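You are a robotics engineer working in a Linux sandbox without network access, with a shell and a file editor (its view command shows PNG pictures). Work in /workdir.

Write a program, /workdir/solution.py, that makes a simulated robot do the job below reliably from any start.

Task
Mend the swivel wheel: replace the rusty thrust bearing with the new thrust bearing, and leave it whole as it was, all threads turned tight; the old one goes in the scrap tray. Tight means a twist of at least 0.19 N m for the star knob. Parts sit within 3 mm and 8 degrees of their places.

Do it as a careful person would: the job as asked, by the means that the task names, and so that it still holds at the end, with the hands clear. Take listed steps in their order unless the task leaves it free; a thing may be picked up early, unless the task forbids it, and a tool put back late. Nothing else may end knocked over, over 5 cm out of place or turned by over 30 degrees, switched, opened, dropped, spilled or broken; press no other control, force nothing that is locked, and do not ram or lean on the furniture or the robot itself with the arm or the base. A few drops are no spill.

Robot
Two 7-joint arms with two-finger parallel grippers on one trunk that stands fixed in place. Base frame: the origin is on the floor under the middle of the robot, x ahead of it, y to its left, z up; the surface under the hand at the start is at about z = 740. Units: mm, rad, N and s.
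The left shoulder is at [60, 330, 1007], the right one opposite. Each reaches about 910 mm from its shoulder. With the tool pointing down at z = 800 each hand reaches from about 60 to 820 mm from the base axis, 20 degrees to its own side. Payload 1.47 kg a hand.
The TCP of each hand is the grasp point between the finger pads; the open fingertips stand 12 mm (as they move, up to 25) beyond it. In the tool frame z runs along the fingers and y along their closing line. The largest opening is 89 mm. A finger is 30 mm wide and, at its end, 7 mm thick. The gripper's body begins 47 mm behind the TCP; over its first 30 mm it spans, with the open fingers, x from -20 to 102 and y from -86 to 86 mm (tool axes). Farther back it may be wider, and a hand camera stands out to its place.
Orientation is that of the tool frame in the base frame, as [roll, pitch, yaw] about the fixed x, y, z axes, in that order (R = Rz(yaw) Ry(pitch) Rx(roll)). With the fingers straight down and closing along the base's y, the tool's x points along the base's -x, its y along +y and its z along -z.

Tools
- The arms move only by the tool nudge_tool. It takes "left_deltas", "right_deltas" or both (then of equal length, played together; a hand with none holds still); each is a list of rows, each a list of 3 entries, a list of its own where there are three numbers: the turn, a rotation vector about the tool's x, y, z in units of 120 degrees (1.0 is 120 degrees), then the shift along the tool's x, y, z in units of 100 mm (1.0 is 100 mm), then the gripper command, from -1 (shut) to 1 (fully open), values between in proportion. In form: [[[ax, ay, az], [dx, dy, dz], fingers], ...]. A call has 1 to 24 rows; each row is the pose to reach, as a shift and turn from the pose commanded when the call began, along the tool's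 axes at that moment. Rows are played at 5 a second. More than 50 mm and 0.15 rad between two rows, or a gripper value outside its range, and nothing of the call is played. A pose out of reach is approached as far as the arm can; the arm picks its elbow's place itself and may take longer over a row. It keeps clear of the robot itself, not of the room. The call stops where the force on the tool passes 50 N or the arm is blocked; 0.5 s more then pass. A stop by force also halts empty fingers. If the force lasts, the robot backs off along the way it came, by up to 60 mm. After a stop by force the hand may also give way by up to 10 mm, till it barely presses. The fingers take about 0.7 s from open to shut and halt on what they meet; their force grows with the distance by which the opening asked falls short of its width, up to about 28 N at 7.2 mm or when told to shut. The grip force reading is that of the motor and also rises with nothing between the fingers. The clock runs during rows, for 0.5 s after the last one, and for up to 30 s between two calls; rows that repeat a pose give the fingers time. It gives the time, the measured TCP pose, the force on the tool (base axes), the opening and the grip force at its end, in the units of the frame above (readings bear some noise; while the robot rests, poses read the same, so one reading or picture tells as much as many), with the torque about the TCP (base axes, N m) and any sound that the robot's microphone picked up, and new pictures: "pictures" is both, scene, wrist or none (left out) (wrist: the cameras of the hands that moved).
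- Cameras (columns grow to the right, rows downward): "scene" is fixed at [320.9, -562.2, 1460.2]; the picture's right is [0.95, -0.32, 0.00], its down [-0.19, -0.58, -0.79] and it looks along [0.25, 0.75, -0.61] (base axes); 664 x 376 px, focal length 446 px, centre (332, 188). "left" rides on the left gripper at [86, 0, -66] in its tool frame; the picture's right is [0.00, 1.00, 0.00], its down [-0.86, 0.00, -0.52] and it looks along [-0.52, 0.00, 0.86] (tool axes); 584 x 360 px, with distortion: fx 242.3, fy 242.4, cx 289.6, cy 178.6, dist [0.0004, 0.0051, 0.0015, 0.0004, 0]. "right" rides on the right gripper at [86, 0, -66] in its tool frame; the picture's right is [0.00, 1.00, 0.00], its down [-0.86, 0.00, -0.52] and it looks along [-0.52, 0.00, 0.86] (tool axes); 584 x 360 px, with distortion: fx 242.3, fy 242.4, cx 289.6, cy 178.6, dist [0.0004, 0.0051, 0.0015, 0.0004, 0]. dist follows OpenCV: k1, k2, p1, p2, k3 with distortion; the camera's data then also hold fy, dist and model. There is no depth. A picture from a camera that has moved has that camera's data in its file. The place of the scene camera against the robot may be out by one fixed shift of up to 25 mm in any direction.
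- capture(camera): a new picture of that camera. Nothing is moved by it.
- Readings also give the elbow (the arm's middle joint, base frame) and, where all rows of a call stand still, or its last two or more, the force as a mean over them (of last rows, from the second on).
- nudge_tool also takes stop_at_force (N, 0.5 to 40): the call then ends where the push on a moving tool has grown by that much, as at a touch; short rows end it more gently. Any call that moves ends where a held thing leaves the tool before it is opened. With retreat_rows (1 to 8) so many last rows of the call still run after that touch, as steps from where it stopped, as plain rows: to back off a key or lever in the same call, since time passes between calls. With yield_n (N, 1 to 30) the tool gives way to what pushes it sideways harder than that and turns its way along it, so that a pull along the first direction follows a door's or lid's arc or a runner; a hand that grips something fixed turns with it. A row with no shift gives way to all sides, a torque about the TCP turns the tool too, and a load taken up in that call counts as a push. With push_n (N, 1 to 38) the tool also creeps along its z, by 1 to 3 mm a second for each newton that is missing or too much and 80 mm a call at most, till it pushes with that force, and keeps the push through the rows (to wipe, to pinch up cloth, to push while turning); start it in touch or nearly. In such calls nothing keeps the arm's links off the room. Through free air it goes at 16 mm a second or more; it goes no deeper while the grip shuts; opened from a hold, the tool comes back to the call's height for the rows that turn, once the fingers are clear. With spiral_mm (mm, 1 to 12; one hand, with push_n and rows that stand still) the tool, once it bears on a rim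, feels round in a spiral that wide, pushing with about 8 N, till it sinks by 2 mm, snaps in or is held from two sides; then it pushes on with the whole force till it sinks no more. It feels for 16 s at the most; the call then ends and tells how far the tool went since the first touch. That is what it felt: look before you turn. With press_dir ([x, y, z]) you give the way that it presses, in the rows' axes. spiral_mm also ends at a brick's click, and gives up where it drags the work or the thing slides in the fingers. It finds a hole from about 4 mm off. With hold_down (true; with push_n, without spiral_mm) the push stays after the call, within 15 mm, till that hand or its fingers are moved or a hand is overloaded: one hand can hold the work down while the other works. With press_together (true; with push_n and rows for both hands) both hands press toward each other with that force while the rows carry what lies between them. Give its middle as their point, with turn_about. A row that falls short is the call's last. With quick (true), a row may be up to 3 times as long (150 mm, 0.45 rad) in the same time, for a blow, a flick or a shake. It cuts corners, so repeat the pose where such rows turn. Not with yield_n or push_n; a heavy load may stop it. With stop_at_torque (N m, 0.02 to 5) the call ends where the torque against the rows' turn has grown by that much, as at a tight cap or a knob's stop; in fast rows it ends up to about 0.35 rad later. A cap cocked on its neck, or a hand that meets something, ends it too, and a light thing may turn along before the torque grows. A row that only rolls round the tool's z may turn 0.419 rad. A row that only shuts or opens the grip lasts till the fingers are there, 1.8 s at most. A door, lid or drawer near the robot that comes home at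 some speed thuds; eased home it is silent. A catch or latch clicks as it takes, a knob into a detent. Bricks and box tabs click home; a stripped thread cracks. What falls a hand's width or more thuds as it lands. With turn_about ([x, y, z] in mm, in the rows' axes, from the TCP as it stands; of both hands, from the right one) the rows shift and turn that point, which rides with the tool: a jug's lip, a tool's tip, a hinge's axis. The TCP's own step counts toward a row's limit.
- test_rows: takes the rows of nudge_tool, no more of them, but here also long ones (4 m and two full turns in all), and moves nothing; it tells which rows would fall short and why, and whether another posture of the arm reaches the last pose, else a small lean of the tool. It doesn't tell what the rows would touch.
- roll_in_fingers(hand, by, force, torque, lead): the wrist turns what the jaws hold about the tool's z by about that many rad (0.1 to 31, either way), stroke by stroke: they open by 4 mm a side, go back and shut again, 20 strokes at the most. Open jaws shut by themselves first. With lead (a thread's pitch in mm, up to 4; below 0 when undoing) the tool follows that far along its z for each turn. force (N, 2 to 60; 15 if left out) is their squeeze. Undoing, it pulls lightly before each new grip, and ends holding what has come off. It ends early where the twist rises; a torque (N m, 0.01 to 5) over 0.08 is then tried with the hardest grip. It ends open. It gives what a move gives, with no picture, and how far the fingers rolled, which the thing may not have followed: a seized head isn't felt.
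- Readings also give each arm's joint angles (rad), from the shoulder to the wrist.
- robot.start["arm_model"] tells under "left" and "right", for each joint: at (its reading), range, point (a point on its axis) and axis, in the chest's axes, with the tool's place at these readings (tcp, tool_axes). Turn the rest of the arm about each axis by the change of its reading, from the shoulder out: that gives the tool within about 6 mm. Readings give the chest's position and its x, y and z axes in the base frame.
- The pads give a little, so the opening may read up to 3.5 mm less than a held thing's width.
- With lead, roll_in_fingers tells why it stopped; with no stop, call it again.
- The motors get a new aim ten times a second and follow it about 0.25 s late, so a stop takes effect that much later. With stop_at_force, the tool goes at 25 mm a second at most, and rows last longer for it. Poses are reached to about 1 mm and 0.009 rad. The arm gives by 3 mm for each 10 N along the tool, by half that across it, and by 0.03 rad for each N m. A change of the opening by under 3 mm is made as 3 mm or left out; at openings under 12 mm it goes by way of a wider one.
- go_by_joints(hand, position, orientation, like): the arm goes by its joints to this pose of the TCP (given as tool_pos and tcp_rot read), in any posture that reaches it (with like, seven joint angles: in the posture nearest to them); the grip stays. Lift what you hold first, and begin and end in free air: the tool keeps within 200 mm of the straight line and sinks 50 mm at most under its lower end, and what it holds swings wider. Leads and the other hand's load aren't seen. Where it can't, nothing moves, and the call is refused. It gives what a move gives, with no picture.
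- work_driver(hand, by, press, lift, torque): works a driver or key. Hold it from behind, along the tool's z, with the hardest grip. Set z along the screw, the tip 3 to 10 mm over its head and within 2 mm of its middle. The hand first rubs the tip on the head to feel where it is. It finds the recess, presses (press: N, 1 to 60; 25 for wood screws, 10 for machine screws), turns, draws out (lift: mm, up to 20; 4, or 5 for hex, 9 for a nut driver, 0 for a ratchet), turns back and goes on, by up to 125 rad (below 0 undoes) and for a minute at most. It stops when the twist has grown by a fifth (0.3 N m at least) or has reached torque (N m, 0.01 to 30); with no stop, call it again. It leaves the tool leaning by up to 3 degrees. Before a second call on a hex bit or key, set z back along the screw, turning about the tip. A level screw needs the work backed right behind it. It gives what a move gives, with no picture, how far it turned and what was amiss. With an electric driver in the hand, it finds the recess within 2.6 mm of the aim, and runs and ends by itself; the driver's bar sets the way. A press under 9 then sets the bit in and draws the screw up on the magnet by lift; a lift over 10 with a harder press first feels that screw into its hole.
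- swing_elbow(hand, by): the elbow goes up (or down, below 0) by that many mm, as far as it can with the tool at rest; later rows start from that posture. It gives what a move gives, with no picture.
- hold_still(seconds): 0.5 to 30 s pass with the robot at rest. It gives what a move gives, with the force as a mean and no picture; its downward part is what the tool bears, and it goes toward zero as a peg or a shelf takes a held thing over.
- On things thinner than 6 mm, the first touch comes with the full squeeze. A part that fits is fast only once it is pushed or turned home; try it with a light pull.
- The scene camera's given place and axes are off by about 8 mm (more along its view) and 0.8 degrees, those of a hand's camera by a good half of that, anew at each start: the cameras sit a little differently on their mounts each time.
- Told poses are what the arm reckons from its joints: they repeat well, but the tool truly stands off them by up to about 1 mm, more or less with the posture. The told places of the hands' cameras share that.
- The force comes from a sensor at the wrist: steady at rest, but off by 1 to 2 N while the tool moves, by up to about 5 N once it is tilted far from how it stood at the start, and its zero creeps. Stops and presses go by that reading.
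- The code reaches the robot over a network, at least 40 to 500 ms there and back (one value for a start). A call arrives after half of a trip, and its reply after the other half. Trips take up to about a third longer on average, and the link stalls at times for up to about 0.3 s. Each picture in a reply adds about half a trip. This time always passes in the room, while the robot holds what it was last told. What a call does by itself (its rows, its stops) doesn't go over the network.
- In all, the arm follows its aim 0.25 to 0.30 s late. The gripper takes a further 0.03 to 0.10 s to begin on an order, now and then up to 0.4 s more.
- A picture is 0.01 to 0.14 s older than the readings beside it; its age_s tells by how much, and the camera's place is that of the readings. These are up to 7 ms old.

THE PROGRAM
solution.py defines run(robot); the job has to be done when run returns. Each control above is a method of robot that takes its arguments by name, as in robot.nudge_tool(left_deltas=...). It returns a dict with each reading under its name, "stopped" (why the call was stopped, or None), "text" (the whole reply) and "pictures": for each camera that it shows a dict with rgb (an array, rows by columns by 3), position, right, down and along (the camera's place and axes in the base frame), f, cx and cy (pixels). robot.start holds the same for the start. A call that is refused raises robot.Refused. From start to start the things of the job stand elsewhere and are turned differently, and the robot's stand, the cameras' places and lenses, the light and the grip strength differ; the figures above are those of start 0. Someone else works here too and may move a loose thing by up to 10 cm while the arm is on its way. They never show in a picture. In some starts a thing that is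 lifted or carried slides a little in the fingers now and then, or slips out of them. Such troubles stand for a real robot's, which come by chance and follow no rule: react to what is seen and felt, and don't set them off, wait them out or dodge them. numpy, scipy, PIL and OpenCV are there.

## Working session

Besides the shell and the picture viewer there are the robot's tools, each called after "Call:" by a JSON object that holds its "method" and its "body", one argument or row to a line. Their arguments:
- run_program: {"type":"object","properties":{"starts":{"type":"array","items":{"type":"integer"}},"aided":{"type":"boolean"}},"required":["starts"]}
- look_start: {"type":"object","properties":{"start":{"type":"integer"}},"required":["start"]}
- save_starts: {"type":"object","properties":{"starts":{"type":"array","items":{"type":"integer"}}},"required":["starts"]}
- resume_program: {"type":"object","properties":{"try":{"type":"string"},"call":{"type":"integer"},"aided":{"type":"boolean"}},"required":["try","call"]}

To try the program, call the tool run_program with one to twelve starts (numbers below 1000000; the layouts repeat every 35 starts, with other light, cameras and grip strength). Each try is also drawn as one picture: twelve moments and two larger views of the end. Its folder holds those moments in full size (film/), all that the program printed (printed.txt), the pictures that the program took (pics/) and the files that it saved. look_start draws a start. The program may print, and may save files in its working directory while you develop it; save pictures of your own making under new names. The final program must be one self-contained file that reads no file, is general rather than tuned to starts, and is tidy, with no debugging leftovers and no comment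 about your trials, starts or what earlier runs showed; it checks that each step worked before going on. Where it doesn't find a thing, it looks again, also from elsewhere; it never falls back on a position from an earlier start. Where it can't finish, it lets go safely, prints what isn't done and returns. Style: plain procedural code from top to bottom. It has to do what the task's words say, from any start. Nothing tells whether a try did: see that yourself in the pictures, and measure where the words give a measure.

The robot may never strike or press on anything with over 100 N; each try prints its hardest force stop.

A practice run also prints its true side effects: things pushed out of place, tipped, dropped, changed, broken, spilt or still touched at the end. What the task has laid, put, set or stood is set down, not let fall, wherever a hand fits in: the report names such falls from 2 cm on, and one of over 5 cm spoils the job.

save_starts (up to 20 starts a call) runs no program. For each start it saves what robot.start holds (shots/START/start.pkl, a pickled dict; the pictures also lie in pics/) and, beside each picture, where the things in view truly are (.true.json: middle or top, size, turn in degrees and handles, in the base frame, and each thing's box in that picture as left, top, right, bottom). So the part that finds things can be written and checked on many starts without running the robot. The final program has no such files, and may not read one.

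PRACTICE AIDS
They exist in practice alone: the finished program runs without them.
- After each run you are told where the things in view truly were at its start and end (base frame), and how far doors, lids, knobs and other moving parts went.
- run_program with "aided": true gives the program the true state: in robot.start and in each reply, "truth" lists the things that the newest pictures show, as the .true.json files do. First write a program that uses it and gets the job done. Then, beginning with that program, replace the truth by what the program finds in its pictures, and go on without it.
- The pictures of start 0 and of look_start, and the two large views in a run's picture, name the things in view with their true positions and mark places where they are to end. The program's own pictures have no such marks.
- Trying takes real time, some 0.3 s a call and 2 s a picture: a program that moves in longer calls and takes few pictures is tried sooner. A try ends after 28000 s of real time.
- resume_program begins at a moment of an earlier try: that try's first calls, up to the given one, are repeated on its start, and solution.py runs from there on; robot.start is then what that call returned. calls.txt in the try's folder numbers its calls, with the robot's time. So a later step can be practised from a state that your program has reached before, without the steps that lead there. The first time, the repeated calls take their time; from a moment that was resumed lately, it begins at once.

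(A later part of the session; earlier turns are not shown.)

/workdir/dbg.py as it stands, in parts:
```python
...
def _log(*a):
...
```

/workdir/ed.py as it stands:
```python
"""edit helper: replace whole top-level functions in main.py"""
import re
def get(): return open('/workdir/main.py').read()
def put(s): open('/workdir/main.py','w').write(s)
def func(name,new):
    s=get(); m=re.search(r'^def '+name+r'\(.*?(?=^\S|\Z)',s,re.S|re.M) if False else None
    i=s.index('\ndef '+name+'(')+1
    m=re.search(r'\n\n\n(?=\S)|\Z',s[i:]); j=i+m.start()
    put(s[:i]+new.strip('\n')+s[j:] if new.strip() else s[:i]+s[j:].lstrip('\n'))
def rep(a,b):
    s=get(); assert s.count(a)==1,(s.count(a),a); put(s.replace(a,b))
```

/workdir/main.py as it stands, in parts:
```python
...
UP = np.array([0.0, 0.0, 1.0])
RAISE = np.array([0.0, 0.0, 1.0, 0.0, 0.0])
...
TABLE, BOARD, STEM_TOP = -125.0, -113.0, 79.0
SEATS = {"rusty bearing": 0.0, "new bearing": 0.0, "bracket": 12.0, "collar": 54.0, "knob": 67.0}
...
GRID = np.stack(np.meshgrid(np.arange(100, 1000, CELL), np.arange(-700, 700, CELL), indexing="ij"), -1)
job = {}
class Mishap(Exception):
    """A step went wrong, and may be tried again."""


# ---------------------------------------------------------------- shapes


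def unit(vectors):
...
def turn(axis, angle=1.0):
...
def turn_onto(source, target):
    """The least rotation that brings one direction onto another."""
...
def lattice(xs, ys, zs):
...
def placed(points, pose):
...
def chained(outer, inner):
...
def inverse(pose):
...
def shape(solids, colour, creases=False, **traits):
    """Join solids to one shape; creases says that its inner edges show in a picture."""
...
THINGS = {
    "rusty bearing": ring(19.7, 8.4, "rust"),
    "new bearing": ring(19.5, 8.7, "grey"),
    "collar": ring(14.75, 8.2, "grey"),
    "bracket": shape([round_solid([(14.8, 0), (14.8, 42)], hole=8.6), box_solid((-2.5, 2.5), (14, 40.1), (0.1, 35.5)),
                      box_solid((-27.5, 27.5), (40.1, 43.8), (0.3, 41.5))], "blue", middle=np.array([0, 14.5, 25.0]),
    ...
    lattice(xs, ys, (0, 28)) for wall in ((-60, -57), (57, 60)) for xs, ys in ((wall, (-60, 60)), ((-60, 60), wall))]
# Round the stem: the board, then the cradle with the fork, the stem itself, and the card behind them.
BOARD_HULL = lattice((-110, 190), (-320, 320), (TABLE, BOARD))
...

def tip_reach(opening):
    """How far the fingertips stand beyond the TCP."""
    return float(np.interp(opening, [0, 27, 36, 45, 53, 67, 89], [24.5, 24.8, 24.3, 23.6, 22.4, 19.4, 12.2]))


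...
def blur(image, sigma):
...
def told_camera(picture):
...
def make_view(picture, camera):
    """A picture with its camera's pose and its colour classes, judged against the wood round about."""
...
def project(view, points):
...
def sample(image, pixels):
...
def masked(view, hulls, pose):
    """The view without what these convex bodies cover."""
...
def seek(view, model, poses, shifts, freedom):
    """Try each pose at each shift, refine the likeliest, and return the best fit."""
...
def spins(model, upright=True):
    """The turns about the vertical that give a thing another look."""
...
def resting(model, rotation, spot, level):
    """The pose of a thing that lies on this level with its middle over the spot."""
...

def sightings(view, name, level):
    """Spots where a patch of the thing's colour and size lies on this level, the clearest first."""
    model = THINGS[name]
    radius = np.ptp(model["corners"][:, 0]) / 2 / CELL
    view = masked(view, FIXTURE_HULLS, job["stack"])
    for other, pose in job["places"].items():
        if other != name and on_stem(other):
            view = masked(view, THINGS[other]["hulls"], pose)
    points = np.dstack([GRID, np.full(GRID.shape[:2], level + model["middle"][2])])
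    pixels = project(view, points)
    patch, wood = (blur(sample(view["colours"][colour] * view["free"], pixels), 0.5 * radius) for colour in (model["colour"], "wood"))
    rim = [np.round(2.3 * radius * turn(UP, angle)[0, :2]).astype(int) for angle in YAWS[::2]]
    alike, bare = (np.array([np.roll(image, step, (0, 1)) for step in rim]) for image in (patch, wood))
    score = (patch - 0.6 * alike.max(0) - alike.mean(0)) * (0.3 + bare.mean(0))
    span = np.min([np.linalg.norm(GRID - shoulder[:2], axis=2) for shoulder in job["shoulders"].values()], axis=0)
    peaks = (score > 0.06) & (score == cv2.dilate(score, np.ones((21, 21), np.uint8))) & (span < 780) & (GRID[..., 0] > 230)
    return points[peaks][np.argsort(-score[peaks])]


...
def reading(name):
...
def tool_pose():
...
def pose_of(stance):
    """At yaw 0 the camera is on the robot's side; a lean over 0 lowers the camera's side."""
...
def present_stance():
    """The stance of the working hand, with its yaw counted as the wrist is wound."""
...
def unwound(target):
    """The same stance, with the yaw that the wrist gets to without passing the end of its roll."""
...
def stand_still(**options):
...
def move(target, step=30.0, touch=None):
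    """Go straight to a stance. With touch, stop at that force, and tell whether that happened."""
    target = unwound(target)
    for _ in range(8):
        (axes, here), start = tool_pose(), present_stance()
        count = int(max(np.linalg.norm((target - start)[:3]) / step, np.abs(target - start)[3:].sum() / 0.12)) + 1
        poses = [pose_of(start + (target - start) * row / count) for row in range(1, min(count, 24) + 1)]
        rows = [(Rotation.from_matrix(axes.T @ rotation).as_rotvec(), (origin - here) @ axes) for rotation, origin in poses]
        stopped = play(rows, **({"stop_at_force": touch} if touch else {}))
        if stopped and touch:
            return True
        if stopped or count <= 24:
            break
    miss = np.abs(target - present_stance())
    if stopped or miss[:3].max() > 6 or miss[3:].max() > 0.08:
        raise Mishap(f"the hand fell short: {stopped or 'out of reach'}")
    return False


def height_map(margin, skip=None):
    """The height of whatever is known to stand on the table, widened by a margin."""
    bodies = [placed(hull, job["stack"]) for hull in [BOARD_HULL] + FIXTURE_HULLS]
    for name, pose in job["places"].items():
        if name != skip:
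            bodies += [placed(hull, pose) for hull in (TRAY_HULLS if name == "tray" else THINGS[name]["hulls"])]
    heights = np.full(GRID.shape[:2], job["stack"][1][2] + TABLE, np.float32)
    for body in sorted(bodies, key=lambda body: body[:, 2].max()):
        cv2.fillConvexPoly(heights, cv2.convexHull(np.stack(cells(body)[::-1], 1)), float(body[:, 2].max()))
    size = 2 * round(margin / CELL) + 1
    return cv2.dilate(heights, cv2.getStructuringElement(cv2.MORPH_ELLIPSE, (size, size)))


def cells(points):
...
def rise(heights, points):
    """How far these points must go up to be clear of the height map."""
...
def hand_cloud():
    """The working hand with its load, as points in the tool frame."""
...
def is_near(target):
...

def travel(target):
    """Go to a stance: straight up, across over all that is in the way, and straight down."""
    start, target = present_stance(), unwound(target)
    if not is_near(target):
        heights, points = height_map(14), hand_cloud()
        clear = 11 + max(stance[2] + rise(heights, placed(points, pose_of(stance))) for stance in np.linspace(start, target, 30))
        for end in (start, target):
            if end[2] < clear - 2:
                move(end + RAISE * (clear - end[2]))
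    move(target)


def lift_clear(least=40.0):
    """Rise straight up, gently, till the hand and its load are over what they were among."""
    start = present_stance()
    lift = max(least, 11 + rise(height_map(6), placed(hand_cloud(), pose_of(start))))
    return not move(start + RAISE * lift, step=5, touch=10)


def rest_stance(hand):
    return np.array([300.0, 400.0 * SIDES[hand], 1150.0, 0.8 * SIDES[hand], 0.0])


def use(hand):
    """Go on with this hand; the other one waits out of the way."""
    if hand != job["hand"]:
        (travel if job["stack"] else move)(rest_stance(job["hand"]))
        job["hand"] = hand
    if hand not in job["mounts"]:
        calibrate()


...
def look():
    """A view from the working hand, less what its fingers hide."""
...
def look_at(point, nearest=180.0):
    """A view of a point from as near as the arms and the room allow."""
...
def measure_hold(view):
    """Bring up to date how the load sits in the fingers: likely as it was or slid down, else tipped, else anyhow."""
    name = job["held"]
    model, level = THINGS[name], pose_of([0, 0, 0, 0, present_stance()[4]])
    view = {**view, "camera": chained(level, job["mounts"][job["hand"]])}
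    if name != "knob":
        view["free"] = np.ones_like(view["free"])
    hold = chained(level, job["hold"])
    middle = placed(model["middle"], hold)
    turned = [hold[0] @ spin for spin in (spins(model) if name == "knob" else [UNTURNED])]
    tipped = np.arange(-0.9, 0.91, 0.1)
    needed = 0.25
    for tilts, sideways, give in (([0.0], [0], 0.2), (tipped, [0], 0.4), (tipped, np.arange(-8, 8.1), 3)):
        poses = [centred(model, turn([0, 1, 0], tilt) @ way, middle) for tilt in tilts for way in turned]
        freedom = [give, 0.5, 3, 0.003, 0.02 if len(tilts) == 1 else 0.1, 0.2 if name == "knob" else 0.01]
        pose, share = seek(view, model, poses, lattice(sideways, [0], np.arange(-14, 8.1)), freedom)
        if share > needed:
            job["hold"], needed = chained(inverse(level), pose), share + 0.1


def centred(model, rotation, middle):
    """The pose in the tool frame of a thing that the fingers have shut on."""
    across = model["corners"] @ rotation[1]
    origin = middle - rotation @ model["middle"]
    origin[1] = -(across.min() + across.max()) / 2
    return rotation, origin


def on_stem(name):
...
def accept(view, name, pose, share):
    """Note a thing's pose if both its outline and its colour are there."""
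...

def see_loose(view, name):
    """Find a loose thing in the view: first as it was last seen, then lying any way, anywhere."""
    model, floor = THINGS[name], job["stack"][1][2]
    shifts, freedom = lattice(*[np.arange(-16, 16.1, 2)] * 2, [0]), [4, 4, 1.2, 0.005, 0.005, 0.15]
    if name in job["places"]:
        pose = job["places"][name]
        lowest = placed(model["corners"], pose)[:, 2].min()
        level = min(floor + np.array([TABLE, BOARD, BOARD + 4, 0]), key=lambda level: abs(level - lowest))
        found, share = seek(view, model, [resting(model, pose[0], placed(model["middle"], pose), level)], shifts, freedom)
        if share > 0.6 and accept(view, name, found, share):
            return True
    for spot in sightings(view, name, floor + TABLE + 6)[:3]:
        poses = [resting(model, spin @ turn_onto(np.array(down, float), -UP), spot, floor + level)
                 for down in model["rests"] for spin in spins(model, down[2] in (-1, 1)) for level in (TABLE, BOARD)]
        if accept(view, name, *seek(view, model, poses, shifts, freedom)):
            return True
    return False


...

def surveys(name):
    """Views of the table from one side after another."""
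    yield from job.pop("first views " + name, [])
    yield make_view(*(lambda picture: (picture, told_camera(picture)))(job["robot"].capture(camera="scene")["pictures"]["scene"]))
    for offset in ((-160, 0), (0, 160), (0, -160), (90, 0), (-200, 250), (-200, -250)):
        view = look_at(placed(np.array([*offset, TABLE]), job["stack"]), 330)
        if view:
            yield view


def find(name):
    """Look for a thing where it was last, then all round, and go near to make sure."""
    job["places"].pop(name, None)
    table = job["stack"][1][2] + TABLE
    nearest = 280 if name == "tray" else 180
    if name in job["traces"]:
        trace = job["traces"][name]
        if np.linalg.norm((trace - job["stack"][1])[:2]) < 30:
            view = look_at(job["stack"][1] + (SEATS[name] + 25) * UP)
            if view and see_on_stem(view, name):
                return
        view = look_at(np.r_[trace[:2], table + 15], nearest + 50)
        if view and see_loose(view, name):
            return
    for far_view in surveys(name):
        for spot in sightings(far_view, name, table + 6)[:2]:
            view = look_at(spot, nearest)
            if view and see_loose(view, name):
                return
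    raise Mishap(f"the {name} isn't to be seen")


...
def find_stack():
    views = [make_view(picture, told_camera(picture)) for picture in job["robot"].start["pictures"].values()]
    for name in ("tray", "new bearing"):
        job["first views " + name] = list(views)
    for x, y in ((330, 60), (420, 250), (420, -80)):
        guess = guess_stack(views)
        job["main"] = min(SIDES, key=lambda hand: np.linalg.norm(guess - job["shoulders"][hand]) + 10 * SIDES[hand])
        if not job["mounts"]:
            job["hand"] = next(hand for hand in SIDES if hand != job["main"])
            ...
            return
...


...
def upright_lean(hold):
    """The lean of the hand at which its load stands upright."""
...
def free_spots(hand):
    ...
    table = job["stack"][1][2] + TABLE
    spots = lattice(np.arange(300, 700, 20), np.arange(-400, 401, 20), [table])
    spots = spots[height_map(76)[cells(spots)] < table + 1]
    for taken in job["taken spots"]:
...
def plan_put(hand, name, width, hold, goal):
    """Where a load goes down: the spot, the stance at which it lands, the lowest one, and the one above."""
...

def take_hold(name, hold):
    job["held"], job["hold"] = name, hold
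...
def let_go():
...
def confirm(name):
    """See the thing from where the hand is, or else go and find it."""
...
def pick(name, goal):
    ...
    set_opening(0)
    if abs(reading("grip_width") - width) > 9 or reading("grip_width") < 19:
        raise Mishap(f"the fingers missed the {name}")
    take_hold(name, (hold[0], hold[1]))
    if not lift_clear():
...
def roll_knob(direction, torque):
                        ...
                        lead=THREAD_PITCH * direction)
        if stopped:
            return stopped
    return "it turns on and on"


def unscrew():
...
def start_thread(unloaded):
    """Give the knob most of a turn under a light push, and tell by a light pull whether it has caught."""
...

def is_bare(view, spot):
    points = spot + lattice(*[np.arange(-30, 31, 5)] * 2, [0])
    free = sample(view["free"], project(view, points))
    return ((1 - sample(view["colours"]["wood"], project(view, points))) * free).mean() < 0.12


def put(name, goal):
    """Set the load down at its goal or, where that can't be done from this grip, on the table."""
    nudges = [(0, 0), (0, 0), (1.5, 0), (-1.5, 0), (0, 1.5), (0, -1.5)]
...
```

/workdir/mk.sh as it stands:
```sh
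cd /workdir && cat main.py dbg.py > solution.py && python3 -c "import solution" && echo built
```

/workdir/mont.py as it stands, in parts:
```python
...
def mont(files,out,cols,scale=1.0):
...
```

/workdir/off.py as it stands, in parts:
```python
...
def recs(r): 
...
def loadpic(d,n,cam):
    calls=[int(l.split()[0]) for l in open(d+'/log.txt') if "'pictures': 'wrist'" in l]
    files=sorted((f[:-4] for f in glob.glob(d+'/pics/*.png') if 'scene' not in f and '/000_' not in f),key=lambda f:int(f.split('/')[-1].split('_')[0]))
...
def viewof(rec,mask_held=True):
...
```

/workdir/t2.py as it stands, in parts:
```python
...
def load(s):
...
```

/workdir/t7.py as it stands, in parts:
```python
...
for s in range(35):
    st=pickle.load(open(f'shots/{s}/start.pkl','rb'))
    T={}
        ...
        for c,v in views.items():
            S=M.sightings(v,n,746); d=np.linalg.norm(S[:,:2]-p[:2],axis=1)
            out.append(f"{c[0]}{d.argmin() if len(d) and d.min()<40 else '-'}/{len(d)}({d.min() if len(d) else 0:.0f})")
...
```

```bash
cd /workdir && python3 - <<'EOF'
from ed import *
s=get()
a=s.index("    tipped = np.arange(-0.9, 0.91, 0.1)"); b=s.index("\n\n\ndef centred")
put(s[:a]+'''    tipped, fits = np.arange(-0.9, 0.91, 0.1), [(0.25, hold)]
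    for doubt, tilts, sideways, give in ((0, [0.0], [0], 0.2), (0.05, tipped, [0], 0.4), (0.17, tipped, np.arange(-8, 8.1), 3)):
        poses = [centred(model, turn([0, 1, 0], tilt) @ way, middle) for tilt in tilts for way in turned]
        freedom = [give, 0.5, 3, 0.003, 0.1 if doubt else 0.02, 0.2 if name == "knob" else 0.01]
        pose, share = seek(view, model, poses, lattice(sideways, [0], np.arange(-14, 8.1)), freedom)
        fits.append((share - doubt, pose))
    job["hold"] = chained(inverse(level), max(fits, key=lambda entry: entry[0])[1])'''+s[b:])
EOF
python3 t12.py 011 | grep -A3 "^16[26]"; grep -n "" runs/011_start0/calls.txt | sed -n '150,162p'
cat > x1.py <<'EOF'


def _run(robot):
    rec = next(r for r in _pk.load(open("/workdir/runs/011_start0/rec.pkl", "rb")) if r["f"] == "measure_hold" and r["pic"][0] == 133)
    job.clear(); job.update(rec["job"]); job["robot"] = robot; job["now"] = robot.start
    look()
    stem = np.array([575.0, 100.0, 944.0])
    def at(off, height):
        lean = upright_lean(job["hold"]) if abs(upright_lean(job["hold"])) > 0.05 else 0
        axes = pose_of([0, 0, 0, np.pi, lean])[0]
        return np.r_[stem + [off[0], off[1], height] - axes @ job["hold"][1], np.pi, lean]
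    travel(at((0, 0), 16)); look()
    for off in ((0, 0), (1.5, 0), (-1.5, 0), (0, 2), (0, -2), (2.2, 0), (-2.2, 0), (0, 3), (3, 0), (-3, 0), (2.5, -2.5), (-4.5, 0), (0, 4.5), (4.5, 0)):
        move(at(off, 16)); move(at(off, 8)); move(at(off, 3))
        _log("TRIAL", off, "ring at", placed(job["hold"][1], tool_pose()) - stem)
        s1 = move(at(off, -9), step=1.5, touch=3)
        s2 = s1 or move(at(off, -24), step=1.5, touch=10)
        _log("RESULT", off, s1, s2, "ring at", placed(job["hold"][1], tool_pose()) - stem)
        if s2:
            look()
            stand_still(push_n=6, spiral_mm=4, press_dir=(tool_pose()[0].T @ -UP).tolist())
            _log("SPIRAL", "ring at", placed(job["hold"][1], tool_pose()) - stem, job["now"]["text"][-420:].replace("\n", " | "))
        move(np.r_[present_stance()[:2], at(off, 16)[2], present_stance()[3:]], step=5, touch=10)
        look()
EOF
cat main.py dbg.py x1.py > solution.py
```

```text
162 new bearing [0.62, 0.63, 0.68] [-0.2 -0.1 19.5] err [-0.2  0.1  1. ] tilt 7 7
166 new bearing [0.56, 0.64, 0.68] [-0.3 -0.1 19.2] err [-0.5  0.2  1.5] tilt 3 4
168 new bearing [0.61, 0.62, 0.65] [-0.5 -0.1 19.7] err [ 0.1 -0.1  0.9] tilt 4 5
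170 new bearing [0.66, 0.67, 0.66] [-0.5 -0.  19.7] err [-0.6 -0.1  0.4] tilt 4 4
174 new bearing [0.66, 0.66, 0.67] [-0.5 -0.  19.6] err [-0.9  0.7  0.8] tilt 4 4
150:150 488.9 s nudge_tool
151:151 490.5 s nudge_tool
152:152 491.5 s nudge_tool
153:153 492.7 s nudge_tool
154:154 493.9 s nudge_tool
155:155 494.9 s nudge_tool
156:156 495.8 s nudge_tool
157:157 497.1 s nudge_tool
158:158 500.4 s nudge_tool
159:159 501.9 s nudge_tool
160:160 502.9 s nudge_tool
161:161 504.1 s nudge_tool
162:162 505.1 s nudge_tool
```

Call:
{"method": "resume_program", "body": {
  "try": "011_start0",
  "call": 133,
  "aided": true
}}

```text
start 0: the program ran to its end; ended at 685 s after 107 calls; force stops 0; side effects: ca bearing is still touched; picture: runs/012_start0/film.png
truly, at the start (base frame, mm): new thrust bearing middle [594.0, 264.0, 758.0], turned -144.0 degrees; swivel bracket middle [575.0, 115.0, 898.0], turned -90.0 degrees; height collar middle [575.0, 100.0, 925.0], turned -90.0 degrees; star knob middle [575.0, 100.0, 945.0], turned -90.0 degrees; rusty thrust bearing middle [575.0, 100.0, 871.0], turned -90.0 degrees; scrap top [575.0, -125.0, 756.0], turned -90.0 degrees; swivel wheel fork middle [575.0, 68.0, 848.0], turned -90.0 degrees
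truly, at the end (base frame, mm): new thrust bearing middle [575.0, 101.0, 965.0], turned -165.0 degrees; swivel bracket middle [301.0, 340.0, 761.0], turned -90.0 degrees; star knob middle [380.0, 260.0, 753.0], turned 20.0 degrees; rusty thrust bearing middle [576.0, -124.0, 762.0], turned -60.0 degrees; scrap top [575.0, -125.0, 756.0], turned -90.0 degrees; swivel wheel fork middle [575.0, 69.0, 848.0], turned -90.0 degrees; swivel wheel kit board middle [615.0, 100.0, 800.0], turned -90.0 degrees; scrap tray middle [575.0, -125.0, 766.0], turned -90.0 degrees; swivel wheel leaflet middle [907.0, 179.0, 873.0], turned -92.0 degrees
```

```bash
cd /workdir; grep -v ' \. ' runs/012_start0/log.txt | sed -E 's/ +/ /g; s/= measure_hold new bearing//' | cut -c1-330
```

```text
 1 459.6  [0.66, 0.67, 0.65] mid [-0.1 0.1 19.4] up -0.01 at [593.1 264.9 798.9] tilt 0 ERR [ 0.1 -0.1 0.9] ttilt 0 (0.2s)
 4 464.8  [0.59, 0.59, 0.66] mid [-0.1 -0. 19.5] up -0.02 at [575.1 100.3 966.5] tilt 1 ERR [0.1 0.3 0.5] ttilt 0 (0.2s)
 7 468.0 TRIAL (0, 0) ring at [-0.6 0.6 3.4]
 9 473.3 RESULT (0, 0) False False ring at [ -0.1 0.3 -23.5]
 11 476.6  [0.6, 0.61, 0.65] mid [-0.1 -0.1 19.5] up -0.02 at [574.7 100.3 966. ] tilt 1 ERR [-0.3 0.3 1. ] ttilt 1 (0.2s)
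 14 479.8 TRIAL (1.5, 0) ring at [ 1.3 -0.6 2.8]
 16 484.9 RESULT (1.5, 0) False False ring at [ 1.7 -0. -23.6]
 18 488.2  [0.6, 0.61, 0.67] mid [-0.1 -0.1 19.5] up -0.03 at [576.5 100.5 965.5] tilt 1 ERR [-0.5 0.5 0.5] ttilt 1 (0.2s)
 21 491.4 TRIAL (-1.5, 0) ring at [-1.5 -0.7 2.5]
 23 496.5 RESULT (-1.5, 0) False False ring at [ -1.7 0.1 -23. ]
 25 499.8  [0.6, 0.6, 0.66] mid [-0.1 -0. 19.5] up -0.02 at [572.9 99.9 965.3] tilt 2 ERR [-0.1 -0.1 1.3] ttilt 1 (0.2s)
 28 503.0 TRIAL (0, 2) ring at [-0.1 1.7 2.2]
 30 508.1 RESULT (0, 2) False False ring at [ -0.4 1.1 -21.4]
 32 511.4  [0.59, 0.59, 0.65] mid [-0.1 -0. 19.6] up -0.02 at [575.2 102.3 963.1] tilt 1 ERR [0.2 0.3 1.1] ttilt 1 (0.1s)
 35 514.6 TRIAL (0, -2) ring at [ 0.4 -2.6 3.2]
 37 520.1 RESULT (0, -2) False False ring at [ 0.4 -1.9 -24.4]
 39 523.6  [0.58, 0.59, 0.68] mid [-0.1 -0.1 19.6] up -0.02 at [575.6 98.1 966.3] tilt 1 ERR [-0.4 0.1 1.3] ttilt 0 (0.2s)
 42 526.8 TRIAL (2.2, 0) ring at [ 2. -0.3 2.7]
 44 531.9 RESULT (2.2, 0) False False ring at [ 1.6 0. -23.8]
 46 535.2  [0.62, 0.62, 0.67] mid [-0.1 -0. 19.5] up -0.03 at [577.4 100.4 966.1] tilt 2 ERR [0.4 0.4 1.1] ttilt 1 (0.1s)
 49 538.3 TRIAL (-2.2, 0) ring at [-2.3 -0. 2.1]
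 51 543.5 RESULT (-2.2, 0) False False ring at [ -1.5 0.4 -23.6]
 53 546.8  [0.6, 0.61, 0.66] mid [-0.1 -0.1 19.5] up -0.03 at [573.2 100. 965.3] tilt 2 ERR [-0.8 0. 1.3] ttilt 1 (0.1s)
 56 550.0 TRIAL (0, 3) ring at [0.5 2.4 3.6]
 58 555.3 RESULT (0, 3) False False ring at [ -0.7 1.4 -21.7]
 60 558.6  [0.6, 0.61, 0.66] mid [-0.1 -0. 19.5] up -0.04 at [575.5 103. 963.4] tilt 2 ERR [-0.5 0. 1.4] ttilt 1 (0.1s)
 63 561.7 TRIAL (3, 0) ring at [2.1 0.4 3.1]
 64 563.6 RESULT (3, 0) True True ring at [ 2.7 -0. -1.1]
 65 564.5  [0.66, 0.66, 0.64] mid [-0.1 0.1 19.4] up -0.04 at [577.9 99.8 949. ] tilt 2 ERR [-0.1 -0.2 1. ] ttilt 2 (0.1s)
 66 569.3 SPIRAL ring at [ 2.8 0.3 -21.5] 98, 2.107, -0.209, 1.775, -2.323] | right_elbow: [-97.0, -390.8, 1253.0] | left joints allow a turn about the tool's z of: [4.014, -2.618] | the left tool went since the first touch: [-0.4, 0.2, -9.0] | chest position: [-0.2, -0.0, 1006.9] | chest axes: [[1.0, 0.0, 0.0], [0.0, 1.0, 0.0],
 68 572.6  [0.56, 0.68, 0.68] mid [-0.1 -0. 19.1] up -0.14 at [577.8 101.1 965.8] tilt 8 ERR [-0.2 0.1 1.8] ttilt 7 (0.1s)
 71 576.1 TRIAL (-3, 0) ring at [-2.5 -0.1 2.9]
 73 581.2 RESULT (-3, 0) False False ring at [ -1.8 -0.1 -20.3]
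 75 584.5  [0.52, 0.61, 0.65] mid [-0.2 -0. 20.3] up -0.03 at [571.7 99.7 961.1] tilt 6 ERR [-0.3 0.7 0.1] ttilt 7 (0.1s)
 78 587.8 TRIAL (2.5, -2.5) ring at [ 2.7 -2.6 3.1]
 79 589.6 RESULT (2.5, -2.5) True True ring at [ 3. -2.5 -0. ]
 80 590.5  [0.6, 0.6, 0.56] mid [-0.2 0. 20.2] up -0.03 at [578.2 97.5 950.1] tilt 2 ERR [-0.8 0.5 0.1] ttilt 1 (0.2s)
 81 604.1 SPIRAL ring at [ -0.4 0.8 -73. ] 98, 2.107, -0.209, 1.775, -2.323] | right_elbow: [-97.0, -391.0, 1252.9] | left joints allow a turn about the tool's z of: [4.014, -2.618] | the left tool went since the first touch: [-3.6, 3.5, -73.3] | chest position: [-0.2, 0.1, 1006.9] | chest axes: [[1.0, 0.0, 0.0], [0.0, 1.0, 0.0]
 83 609.4  [0.6, 0.64, 0.68] mid [-0.2 -0. 20.2] up -0.04 at [574.7 100.7 966.3] tilt 2 ERR [-0.3 0.7 0.3] ttilt 2 (0.1s)
 86 612.5 TRIAL (-4.5, 0) ring at [-4.4 -0.2 2.5]
 87 614.3 RESULT (-4.5, 0) True True ring at [-4. -0. -1.]
 88 615.2  [0.65, 0.66, 0.65] mid [-0.2 0.1 20.1] up -0.04 at [570.9 100.2 949.6] tilt 2 ERR [-0.1 0.2 0.6] ttilt 1 (0.2s)
 89 639.9 SPIRAL ring at [ -3.9 1. -72.4] rist_torque: [0.04, 0.0, 0.0] | right_grip_width: 88.7 | right_gripper_force: 0.0 | right_joint angles: [0.279, -0.768, -0.298, 2.107, -0.209, 1.775, -2.321] | right_elbow: [-97.0, -391.0, 1252.9] | left joints allow a turn about the tool's z of: [4.014, -2.618] | the left tool went sinc
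 91 642.2  [0.44, 0.44, 0.51] mid [-0.3 0. 20.7] up -0.03 at [571.1 100.9 877. ] tilt 1 ERR [-0.9 -0.1 0. ] ttilt 1 (0.1s)
 94 645.9 TRIAL (0, 4.5) ring at [-0.7 4.9 3. ]
 95 648.0 RESULT (0, 4.5) True True ring at [-0.4 4. -1.4]
 96 649.0  [0.64, 0.65, 0.6] mid [-0.3 0. 20.7] up -0.02 at [574.9 104.2 948.8] tilt 1 ERR [-1.1 0.2 0.8] ttilt 0 (0.2s)
 97 657.0 SPIRAL ring at [ -0.9 1.1 -73.4] 3, 2.107, -0.209, 1.775, -2.321] | right_elbow: [-97.0, -391.0, 1252.9] | left joints allow a turn about the tool's z of: [4.014, -2.618] | the left tool went since the first touch: [-0.6, -2.7, -71.4] | chest position: [-0.2, 0.1, 1006.9] | chest axes: [[1.0, 0.0, 0.0], [0.0, 1.0, 0.0]
 99 662.3  [0.59, 0.6, 0.66] mid [-0.3 0. 20.7] up -0.02 at [574.7 100.5 965.4] tilt 1 ERR [-1.3 0.5 0.4] ttilt 1 (0.1s)
102 665.6 TRIAL (4.5, 0) ring at [4.8 0.2 2. ]
103 667.4 RESULT (4.5, 0) True True ring at [ 4.9 -0.3 0.2]
104 668.3  [0.57, 0.57, 0.55] mid [-0.3 0.1 20.7] up -0.02 at [580. 99.5 950.3] tilt 1 ERR [-1. 0.5 0.3] ttilt 1 (0.2s)
105 679.2 SPIRAL ring at [ -0.9 0.8 -73.4] .3, 2.107, -0.209, 1.775, -2.321] | right_elbow: [-97.0, -391.0, 1252.9] | left joints allow a turn about the tool's z of: [4.014, -2.618] | the left tool went since the first touch: [-5.7, 1.2, -73.7] | chest position: [-0.2, 0.1, 1006.9] | chest axes: [[1.0, 0.0, 0.0], [0.0, 1.0, 0.0]
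107 684.5  [0.59, 0.64, 0.69] mid [-0.4 -0.1 20.1] up -0.07 at [574.3 101. 966.5] tilt 5 ERR [-0.7 0. 1.5] ttilt 2 (0.2s)
```

```bash
cd /workdir; python3 - <<'EOF'
import json,numpy as np,collections
names=collections.Counter()
for s in range(35):
    T={}
    for c in ('scene','left','right'):
        T.update({t['name']:t for t in json.load(open(f'shots/{s}/pics/000_{c}.true.json'))['things']})
    names.update(T.keys())
    k=np.array(T['star knob']['centre']); l=T.get('swivel wheel leaflet')
    if l: print(s,k[:2],np.array(l['centre'])-[k[0],k[1],0],l['size'],l['yaw'],l['foot_top_z'])
print(names)
EOF
```

```text
Counter({'new thrust bearing': 35, 'swivel bracket': 35, 'height collar': 35, 'star knob': 35, 'rusty thrust bearing': 35, 'scrap': 35, 'swivel wheel fork': 24, 'scrap tray': 9})
```

```bash
cd /workdir && python3 - <<'EOF'
import pickle,glob,numpy as np
for f in glob.glob('runs/010*/log.pkl'):
    L=pickle.load(open(f,'rb')); T={}
    for r in L: T.update({t['name']:t for t in r['truth']})
    print(f,T['star knob']['centre'],T.get('swivel wheel leaflet'))
for r in pickle.load(open('runs/012_start0/rec.pkl','rb')):
    if 'swivel wheel leaflet' in r['truth']: print(r['truth']['swivel wheel leaflet']); break
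EOF
cat > t13.py <<'EOF'
from off import *
ims=[]
for s in range(35):
    st=pickle.load(open(f'shots/{s}/start.pkl','rb'))
    T={}
    for c in ('scene','left','right'):
        T.update({t['name']:t for t in json.load(open(f'shots/{s}/pics/000_{c}.true.json'))['things']})
    k=np.array(T['star knob']['centre']); p=st['pictures']['scene']; v=M.make_view(p,M.told_camera(p))
    g=np.stack(np.meshgrid(np.arange(450,-450,-4.),np.arange(550,-550,-4.),[0],indexing='ij'),-1)[:,:,0]+[k[0],k[1],740]
    im=M.sample(v['rgb'],M.project(v,g))[...,::-1].astype(np.uint8).copy()
    cv2.rectangle(im,((550-220)//4,(450-400)//4),((550+220)//4,(450-180)//4),(0,255,0),1)
    cv2.putText(im,f"{s} {k[:2]}",(3,220),0,0.4,(255,255,255))
    ims.append(im)
mont(ims,'v/a.png',7)
EOF
python3 t13.py
```

```text
runs/010_start6/log.pkl [575.0, -50.0, 945.0] {'name': 'swivel wheel leaflet', 'centre': [903.0, -58.0, 873.0], 'size': [420.0, 193.0, 265.0], 'yaw': -85.0, 'tilt': 0, 'foot_top_z': [740.0, 1005.0]}
runs/010_start4/log.pkl [575.0, 100.0, 945.0] {'name': 'swivel wheel leaflet', 'centre': [913.0, 16.0, 873.0], 'size': [420.0, 193.0, 265.0], 'yaw': -92.0, 'tilt': 0, 'foot_top_z': [740.0, 1005.0]}
runs/010_start2/log.pkl [575.0, 50.0, 945.0] {'name': 'swivel wheel leaflet', 'centre': [905.0, 84.0, 873.0], 'size': [420.0, 193.0, 265.0], 'yaw': -85.0, 'tilt': 0, 'foot_top_z': [740.0, 1005.0]}
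runs/010_start23/log.pkl [575.0, -50.0, 945.0] {'name': 'swivel wheel leaflet', 'centre': [897.0, -43.0, 873.0], 'size': [420.0, 193.0, 265.0], 'yaw': -87.0, 'tilt': 0, 'foot_top_z': [740.0, 1005.0]}
{'name': 'swivel wheel leaflet', 'centre': [907.0, 179.0, 873.0], 'size': [420.0, 193.0, 265.0], 'yaw': -92.0, 'tilt': 0, 'foot_top_z': [740.0, 1005.0]}
```

View /workdir/v/a.png

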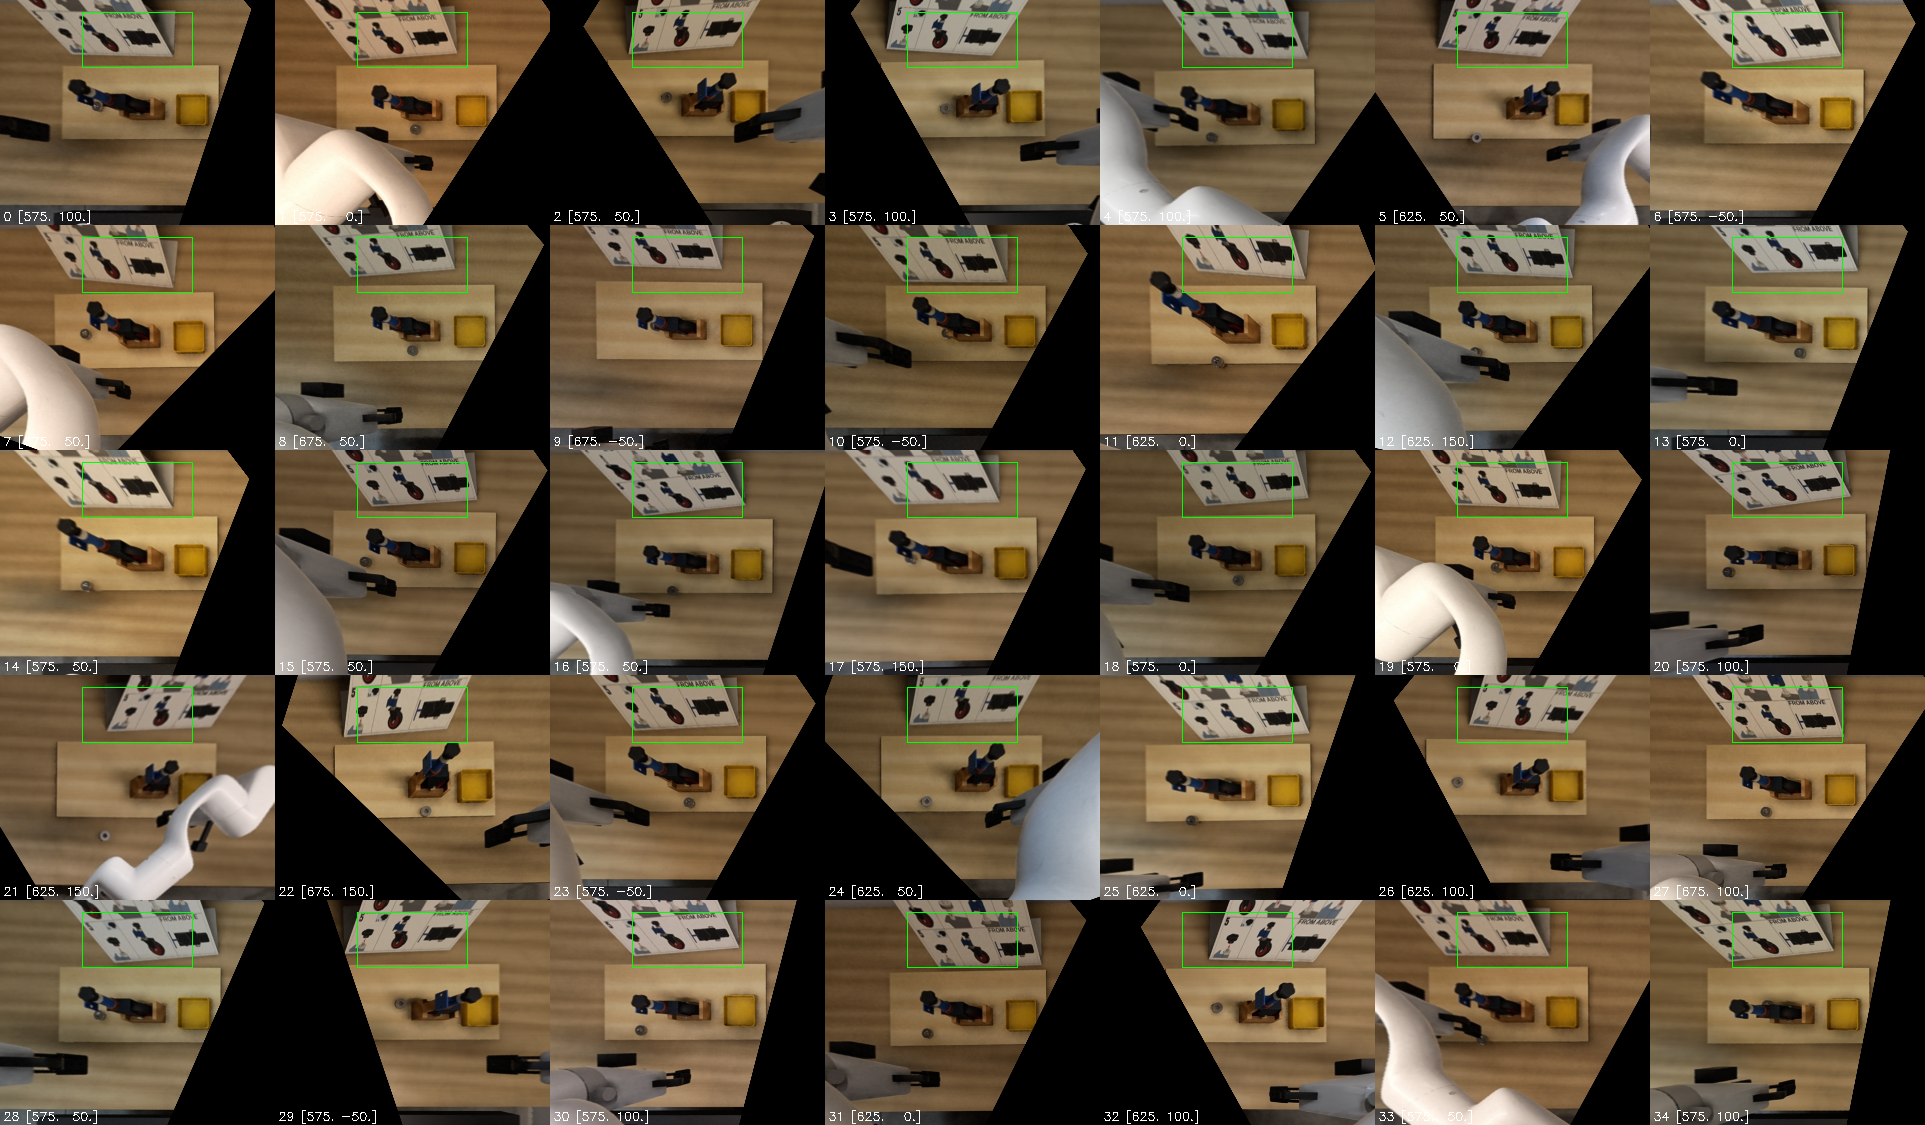

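```bash
cd /workdir && python3 - <<'EOF'
from ed import *
s=get()
a=s.index("# Round the stem: the board"); b=s.index("\n\n\ndef tip_reach")
put(s[:a]+'''# Round the stem: the board, the cradle with the fork, and the card that leans behind them.
BOARD_HULL = lattice((-110, 190), (-320, 320), (TABLE, BOARD))
FIXTURE_HULLS = [lattice((-35, 35), (-102, 27), (BOARD, 0))] + [
    lattice((205 + 30 * step, 440), (-320, 320), (TABLE, TABLE + 45 * (step + 1))) for step in range(6)]
STEM_CORE, STEM_HULL = (lattice((-radius, radius), (-radius, radius), (0, STEM_TOP)) for radius in (2, 9))'''+s[b:])
rep("for hull in [BOARD_HULL] + FIXTURE_HULLS]","for hull in [BOARD_HULL, STEM_CORE] + FIXTURE_HULLS]")
rep('''    view = masked(view, FIXTURE_HULLS, job["stack"])
    for other, pose in job["places"].items():
        if other != name and on_stem(other):
            view = masked(view, THINGS[other]["hulls"], pose)
    points = np.dstack([GRID, np.full(GRID.shape[:2], level + model["middle"][2])])
''','''    view = uncluttered(view, name)
    points = np.dstack([GRID, np.full(GRID.shape[:2], job["stack"][1][2] + (TABLE + BOARD) / 2 + model["middle"][2])])
''')
rep('''def sightings(view, name, level):
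    """Spots where a patch of the thing's colour and size lies on this level, the clearest first."""''','''def levels_at(spot):
    """The heights at which a thing may lie near this spot: on the table, on the board, or either."""
    flat = placed(spot, inverse(job["stack"]))[:2]
    depth = min(*(flat - BOARD_HULL.min(0)[:2]), *(BOARD_HULL.max(0)[:2] - flat))
    return [job["stack"][1][2] + level for level, likely in ((TABLE, depth < 20), (BOARD, depth > -20)) if likely]


def uncluttered(view, name):
    """The view without the fixtures and the other parts."""
    view = masked(view, [STEM_HULL] + FIXTURE_HULLS, job["stack"])
    for other, pose in job["places"].items():
        if other not in (name, "tray"):
            view = masked(view, THINGS[other]["hulls"], pose)
    return view


def sightings(view, name):
    """Spots within reach where a patch of the thing's colour and size lies, the clearest first."""''')
func('see_loose','''
def see_loose(view, name):
    """Find a loose thing in the view: first as it was last seen, then lying any way, anywhere."""
    model, view = THINGS[name], uncluttered(view, name)
    shifts, freedom = lattice(*[np.arange(-16, 16.1, 2)] * 2, [0]), [4, 4, 1.2, 0.005, 0.005, 0.15]
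    if name in job["places"]:
        rotation, middle = job["places"][name][0], job["traces"][name]
        pose, share = seek(view, model, [resting(model, rotation, middle, level) for level in levels_at(middle)], shifts, freedom)
        if share > 0.6 and accept(view, name, pose, share):
            return True
    for spot in sightings(view, name)[:3]:
        poses = [resting(model, spin @ turn_onto(np.array(down, float), -UP), spot, level)
                 for down in model["rests"] for spin in spins(model, down[2] in (-1, 1)) for level in levels_at(spot)]
        if accept(view, name, *seek(view, model, poses, shifts, freedom)):
            return True
    return False
''')
rep("sightings(far_view, name, table + 6)[:2]","sightings(far_view, name)[:2]")
func('travel','''
def travel(target):
    """Go to a stance: straight up, over all that is in the way like a taut string, and straight down."""
    if not is_near(target):
        heights, points = np.maximum(height_map(14), job["stack"][1][2] + TABLE + 30), hand_cloud()
        path = np.linspace(present_stance(), unwound(target), 30)
        clear = [stance[2] + 11 + rise(heights, placed(points, pose_of(stance))) for stance in path]
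        clear = [max(clear[max(0, index - 1):index + 2]) for index in range(len(path))]
        lifts = np.maximum(0, clear - path[:, 2])
        path[:, 2] += lifts
        if lifts[0] > 2:
            move(path[0])
        while len(path) > 1:
            steps = np.arange(1, len(path))
            slopes = (path[1:, 2] - path[0, 2]) / steps
            path = path[steps[slopes >= np.maximum.accumulate(slopes - 3 / steps)].max():]
            move(path[0])
        if lifts[-1] == 0:
            return
    move(target)
''')
rep('''    use(hand)
    travel(stance)
    return look()
''','''    try:
        use(hand)
        travel(stance)
    except OutOfReach:
        return None
    return look()
''')
rep('''    """A step went wrong, and may be tried again."""
''','''    """A step went wrong, and may be tried again."""


class OutOfReach(Mishap):
    """The arm didn't get to where it was sent, though nothing was in its way."""
''')
rep('''    if stopped or miss[:3].max() > 6 or miss[3:].max() > 0.08:
        raise Mishap(f"the hand fell short: {stopped or 'out of reach'}")
''','''    if stopped:
        raise Mishap(f"the hand was stopped: {stopped}")
    if miss[:3].max() > 6 or miss[3:].max() > 0.08:
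        raise OutOfReach("the arm doesn't reach that far")
''')
rep("lattice(np.arange(300, 700, 20), np.arange(-400, 401, 20), [table])","lattice(np.arange(300, 700, 10), np.arange(-220, 221, 20), [table])")
rep("spots = spots[height_map(76)[cells(spots)] < table + 1]","spots = spots[height_map(70)[cells(spots)] < table + 1]")
func('is_bare','''
def is_bare(view, spot):
    """Whether the table shows no sharp edge round this spot; shadows have soft ones."""
    pixels = project(view, spot + lattice(*[np.arange(-26, 27, 2)] * 2, [0]))
    light = np.log(blur(view["rgb"].mean(2), 0.7) + 25)
    sharp = np.hypot(*np.gradient(light)) > 0.07
    return sample(sharp * cv2.erode(view["free"], np.ones((9, 9), np.uint8)), pixels).mean() < 0.03
''')
func('put','''
def slip_over_stem(name, landing, lowest):
    """Lead a ring or tube over the stem's tip and shoulder, feeling for the hole where it catches."""
    top = landing + RAISE * (STEM_TOP - SEATS[name])
    move(top + 8 * RAISE)
    move(top + 3 * RAISE)
    if move(top - 9 * RAISE, step=1.5, touch=3) or move(top - 21 * RAISE, step=1.5, touch=10):
        stand_still(push_n=6, spiral_mm=4, press_dir=(-UP @ tool_pose()[0]).tolist())
        lowest = np.r_[present_stance()[:2], lowest[2:]]
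    if top[2] - 6 > present_stance()[2] > lowest[2]:
        move(lowest, step=2, touch=8)
    return present_stance()[2] < max(landing[2], lowest[2]) + 6


def lower(name, goal, landing, lowest, hover):
    """Take the load down from above its place, and tell whether it can be let go there."""
    if goal == "stem" and name != "knob":
        return slip_over_stem(name, landing, lowest)
    unloaded = reading("contact_force")[2]
    move(hover - 5 * RAISE)
    move(np.maximum(landing + 8 * RAISE, lowest), step=5, touch=4)
    touched = move(lowest, step=1.5, touch=3)
    landed = present_stance()[2] < max(landing[2], lowest[2]) + 6
    return landed and (goal != "stem" or touched and start_thread(unloaded))


def put(name, goal):
    """Set the load down at its goal or, where that can't be done from this grip, on the table."""
    nudges = [(0, 0), (0, 0), (2, 0), (-2, 0), (0, 2), (0, -2)]
    for _ in range(14):
        width = float(reading("grip_width"))
        if goal != "table" and not (nudges and plan_put(job["hand"], name, width, job["hold"], goal)):
            goal = "table"
        plan = plan_put(job["hand"], name, width, job["hold"], goal)
        if not plan:
            break
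        travel(plan[3])
        view = look()
        if goal == "tray" and not see_loose(view, "tray"):
            find("tray")
        plan = plan_put(job["hand"], name, width, job["hold"], goal)
        if not plan or not is_near(np.r_[plan[3][:2], present_stance()[2], plan[3][3:]]):
            continue
        spot, stances = plan[0], np.array(plan[1:])
        if goal == "stem":
            stances[:, :2] += nudges.pop(0)
        if (goal != "table" or is_bare(view, spot)) and lower(name, goal, *stances):
            let_go()
            lift_clear(24 if name == "knob" and goal == "stem" else 45)
            confirm(name)
            return
        if goal == "table":
            job["taken spots"].append(spot)
        if not lift_clear(5):
            let_go()
            raise Mishap(f"the {name} sticks")
        look()
    raise Mishap(f"there is nowhere to put the {name}")
''')
rep('take_hold(name, (hold[0], hold[1]))','take_hold(name, hold)')
rep('abs(reading("grip_width") - width) > 9 or','abs(reading("grip_width") - width) > 6 or')
func('surveys','''
def surveys(name):
    """Views of the table from one side after another; till a thing was first seen, those of the start."""
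    if name not in job["traces"]:
        yield from job["first views"]
    for offset in ((-160, 0), (0, 160), (0, -160), (100, 0), (-200, 250), (-200, -250), (120, 250), (120, -250)):
        view = look_at(placed(np.array([*offset, TABLE]), job["stack"]), 330)
        if view:
            yield view
    picture = job["robot"].capture(camera="scene")["pictures"]["scene"]
    yield make_view(picture, told_camera(picture))
''')
rep('''    views = [make_view(picture, told_camera(picture)) for picture in job["robot"].start["pictures"].values()]
    for name in ("tray", "new bearing"):
        job["first views " + name] = list(views)
''','''    pictures = job["robot"].start["pictures"]
    job["first views"] = [make_view(pictures[camera], told_camera(pictures[camera])) for camera in sorted(pictures)]
    views = list(job["first views"])
''')
EOF
sed -i 's/S=M.sightings(v,n,746)/S=M.sightings(v,n)/' t7.py; sed -i "s/,746)/)/" t8.py
cat > t14.py <<'EOF'
from off import *
for r in recs('011'):
    if r['f']=='measure_hold' and r['pic'][0] in (41,43,45,47,63,65,83,85,87,89,91,93,95,97):
        v=viewof(r); p=M.placed(M.THINGS[M.job['held']]['middle'],M.chained(M.tool_pose(),M.job['hold'])); p[2]=741
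        print(r['pic'][0],M.is_bare(v,p), M.is_bare(v,np.array([319,144,741.])) if r['pic'][0]==83 else '')
EOF
python3 t14.py; bash mk.sh
```

```text
41 True 
43 True 
45 True 
47 True 
63 True 
65 True 
83 False False
85 False 
87 False 
89 False 
91 True 
93 True 
95 True 
97 False 
built
```

```bash
cd /workdir && cat > t14.py <<'EOF'
from off import *
ims=[]
for r in recs('011'):
    if r['f']=='measure_hold' and r['pic'][0] in (41,83,87,97):
        v=viewof(r); p=M.placed(M.THINGS[M.job['held']]['middle'],M.chained(M.tool_pose(),M.job['hold'])); p[2]=741
        light = np.log(M.blur(v["rgb"].mean(2), 0.7) + 25); g=np.hypot(*np.gradient(light))
        im=np.dstack([np.clip(g*1500,0,255)]*3).astype(np.uint8); im[...,2][v['free']<1]=120
        for q in M.project(v,p+M.lattice((-26,26),(-26,26),[0])): cv2.circle(im,tuple(q.astype(int)),2,(0,255,0),-1)
        ims.append(im)
mont(ims,'v/a.png',2)
EOF
python3 t14.py
```

```text
(no output)
```

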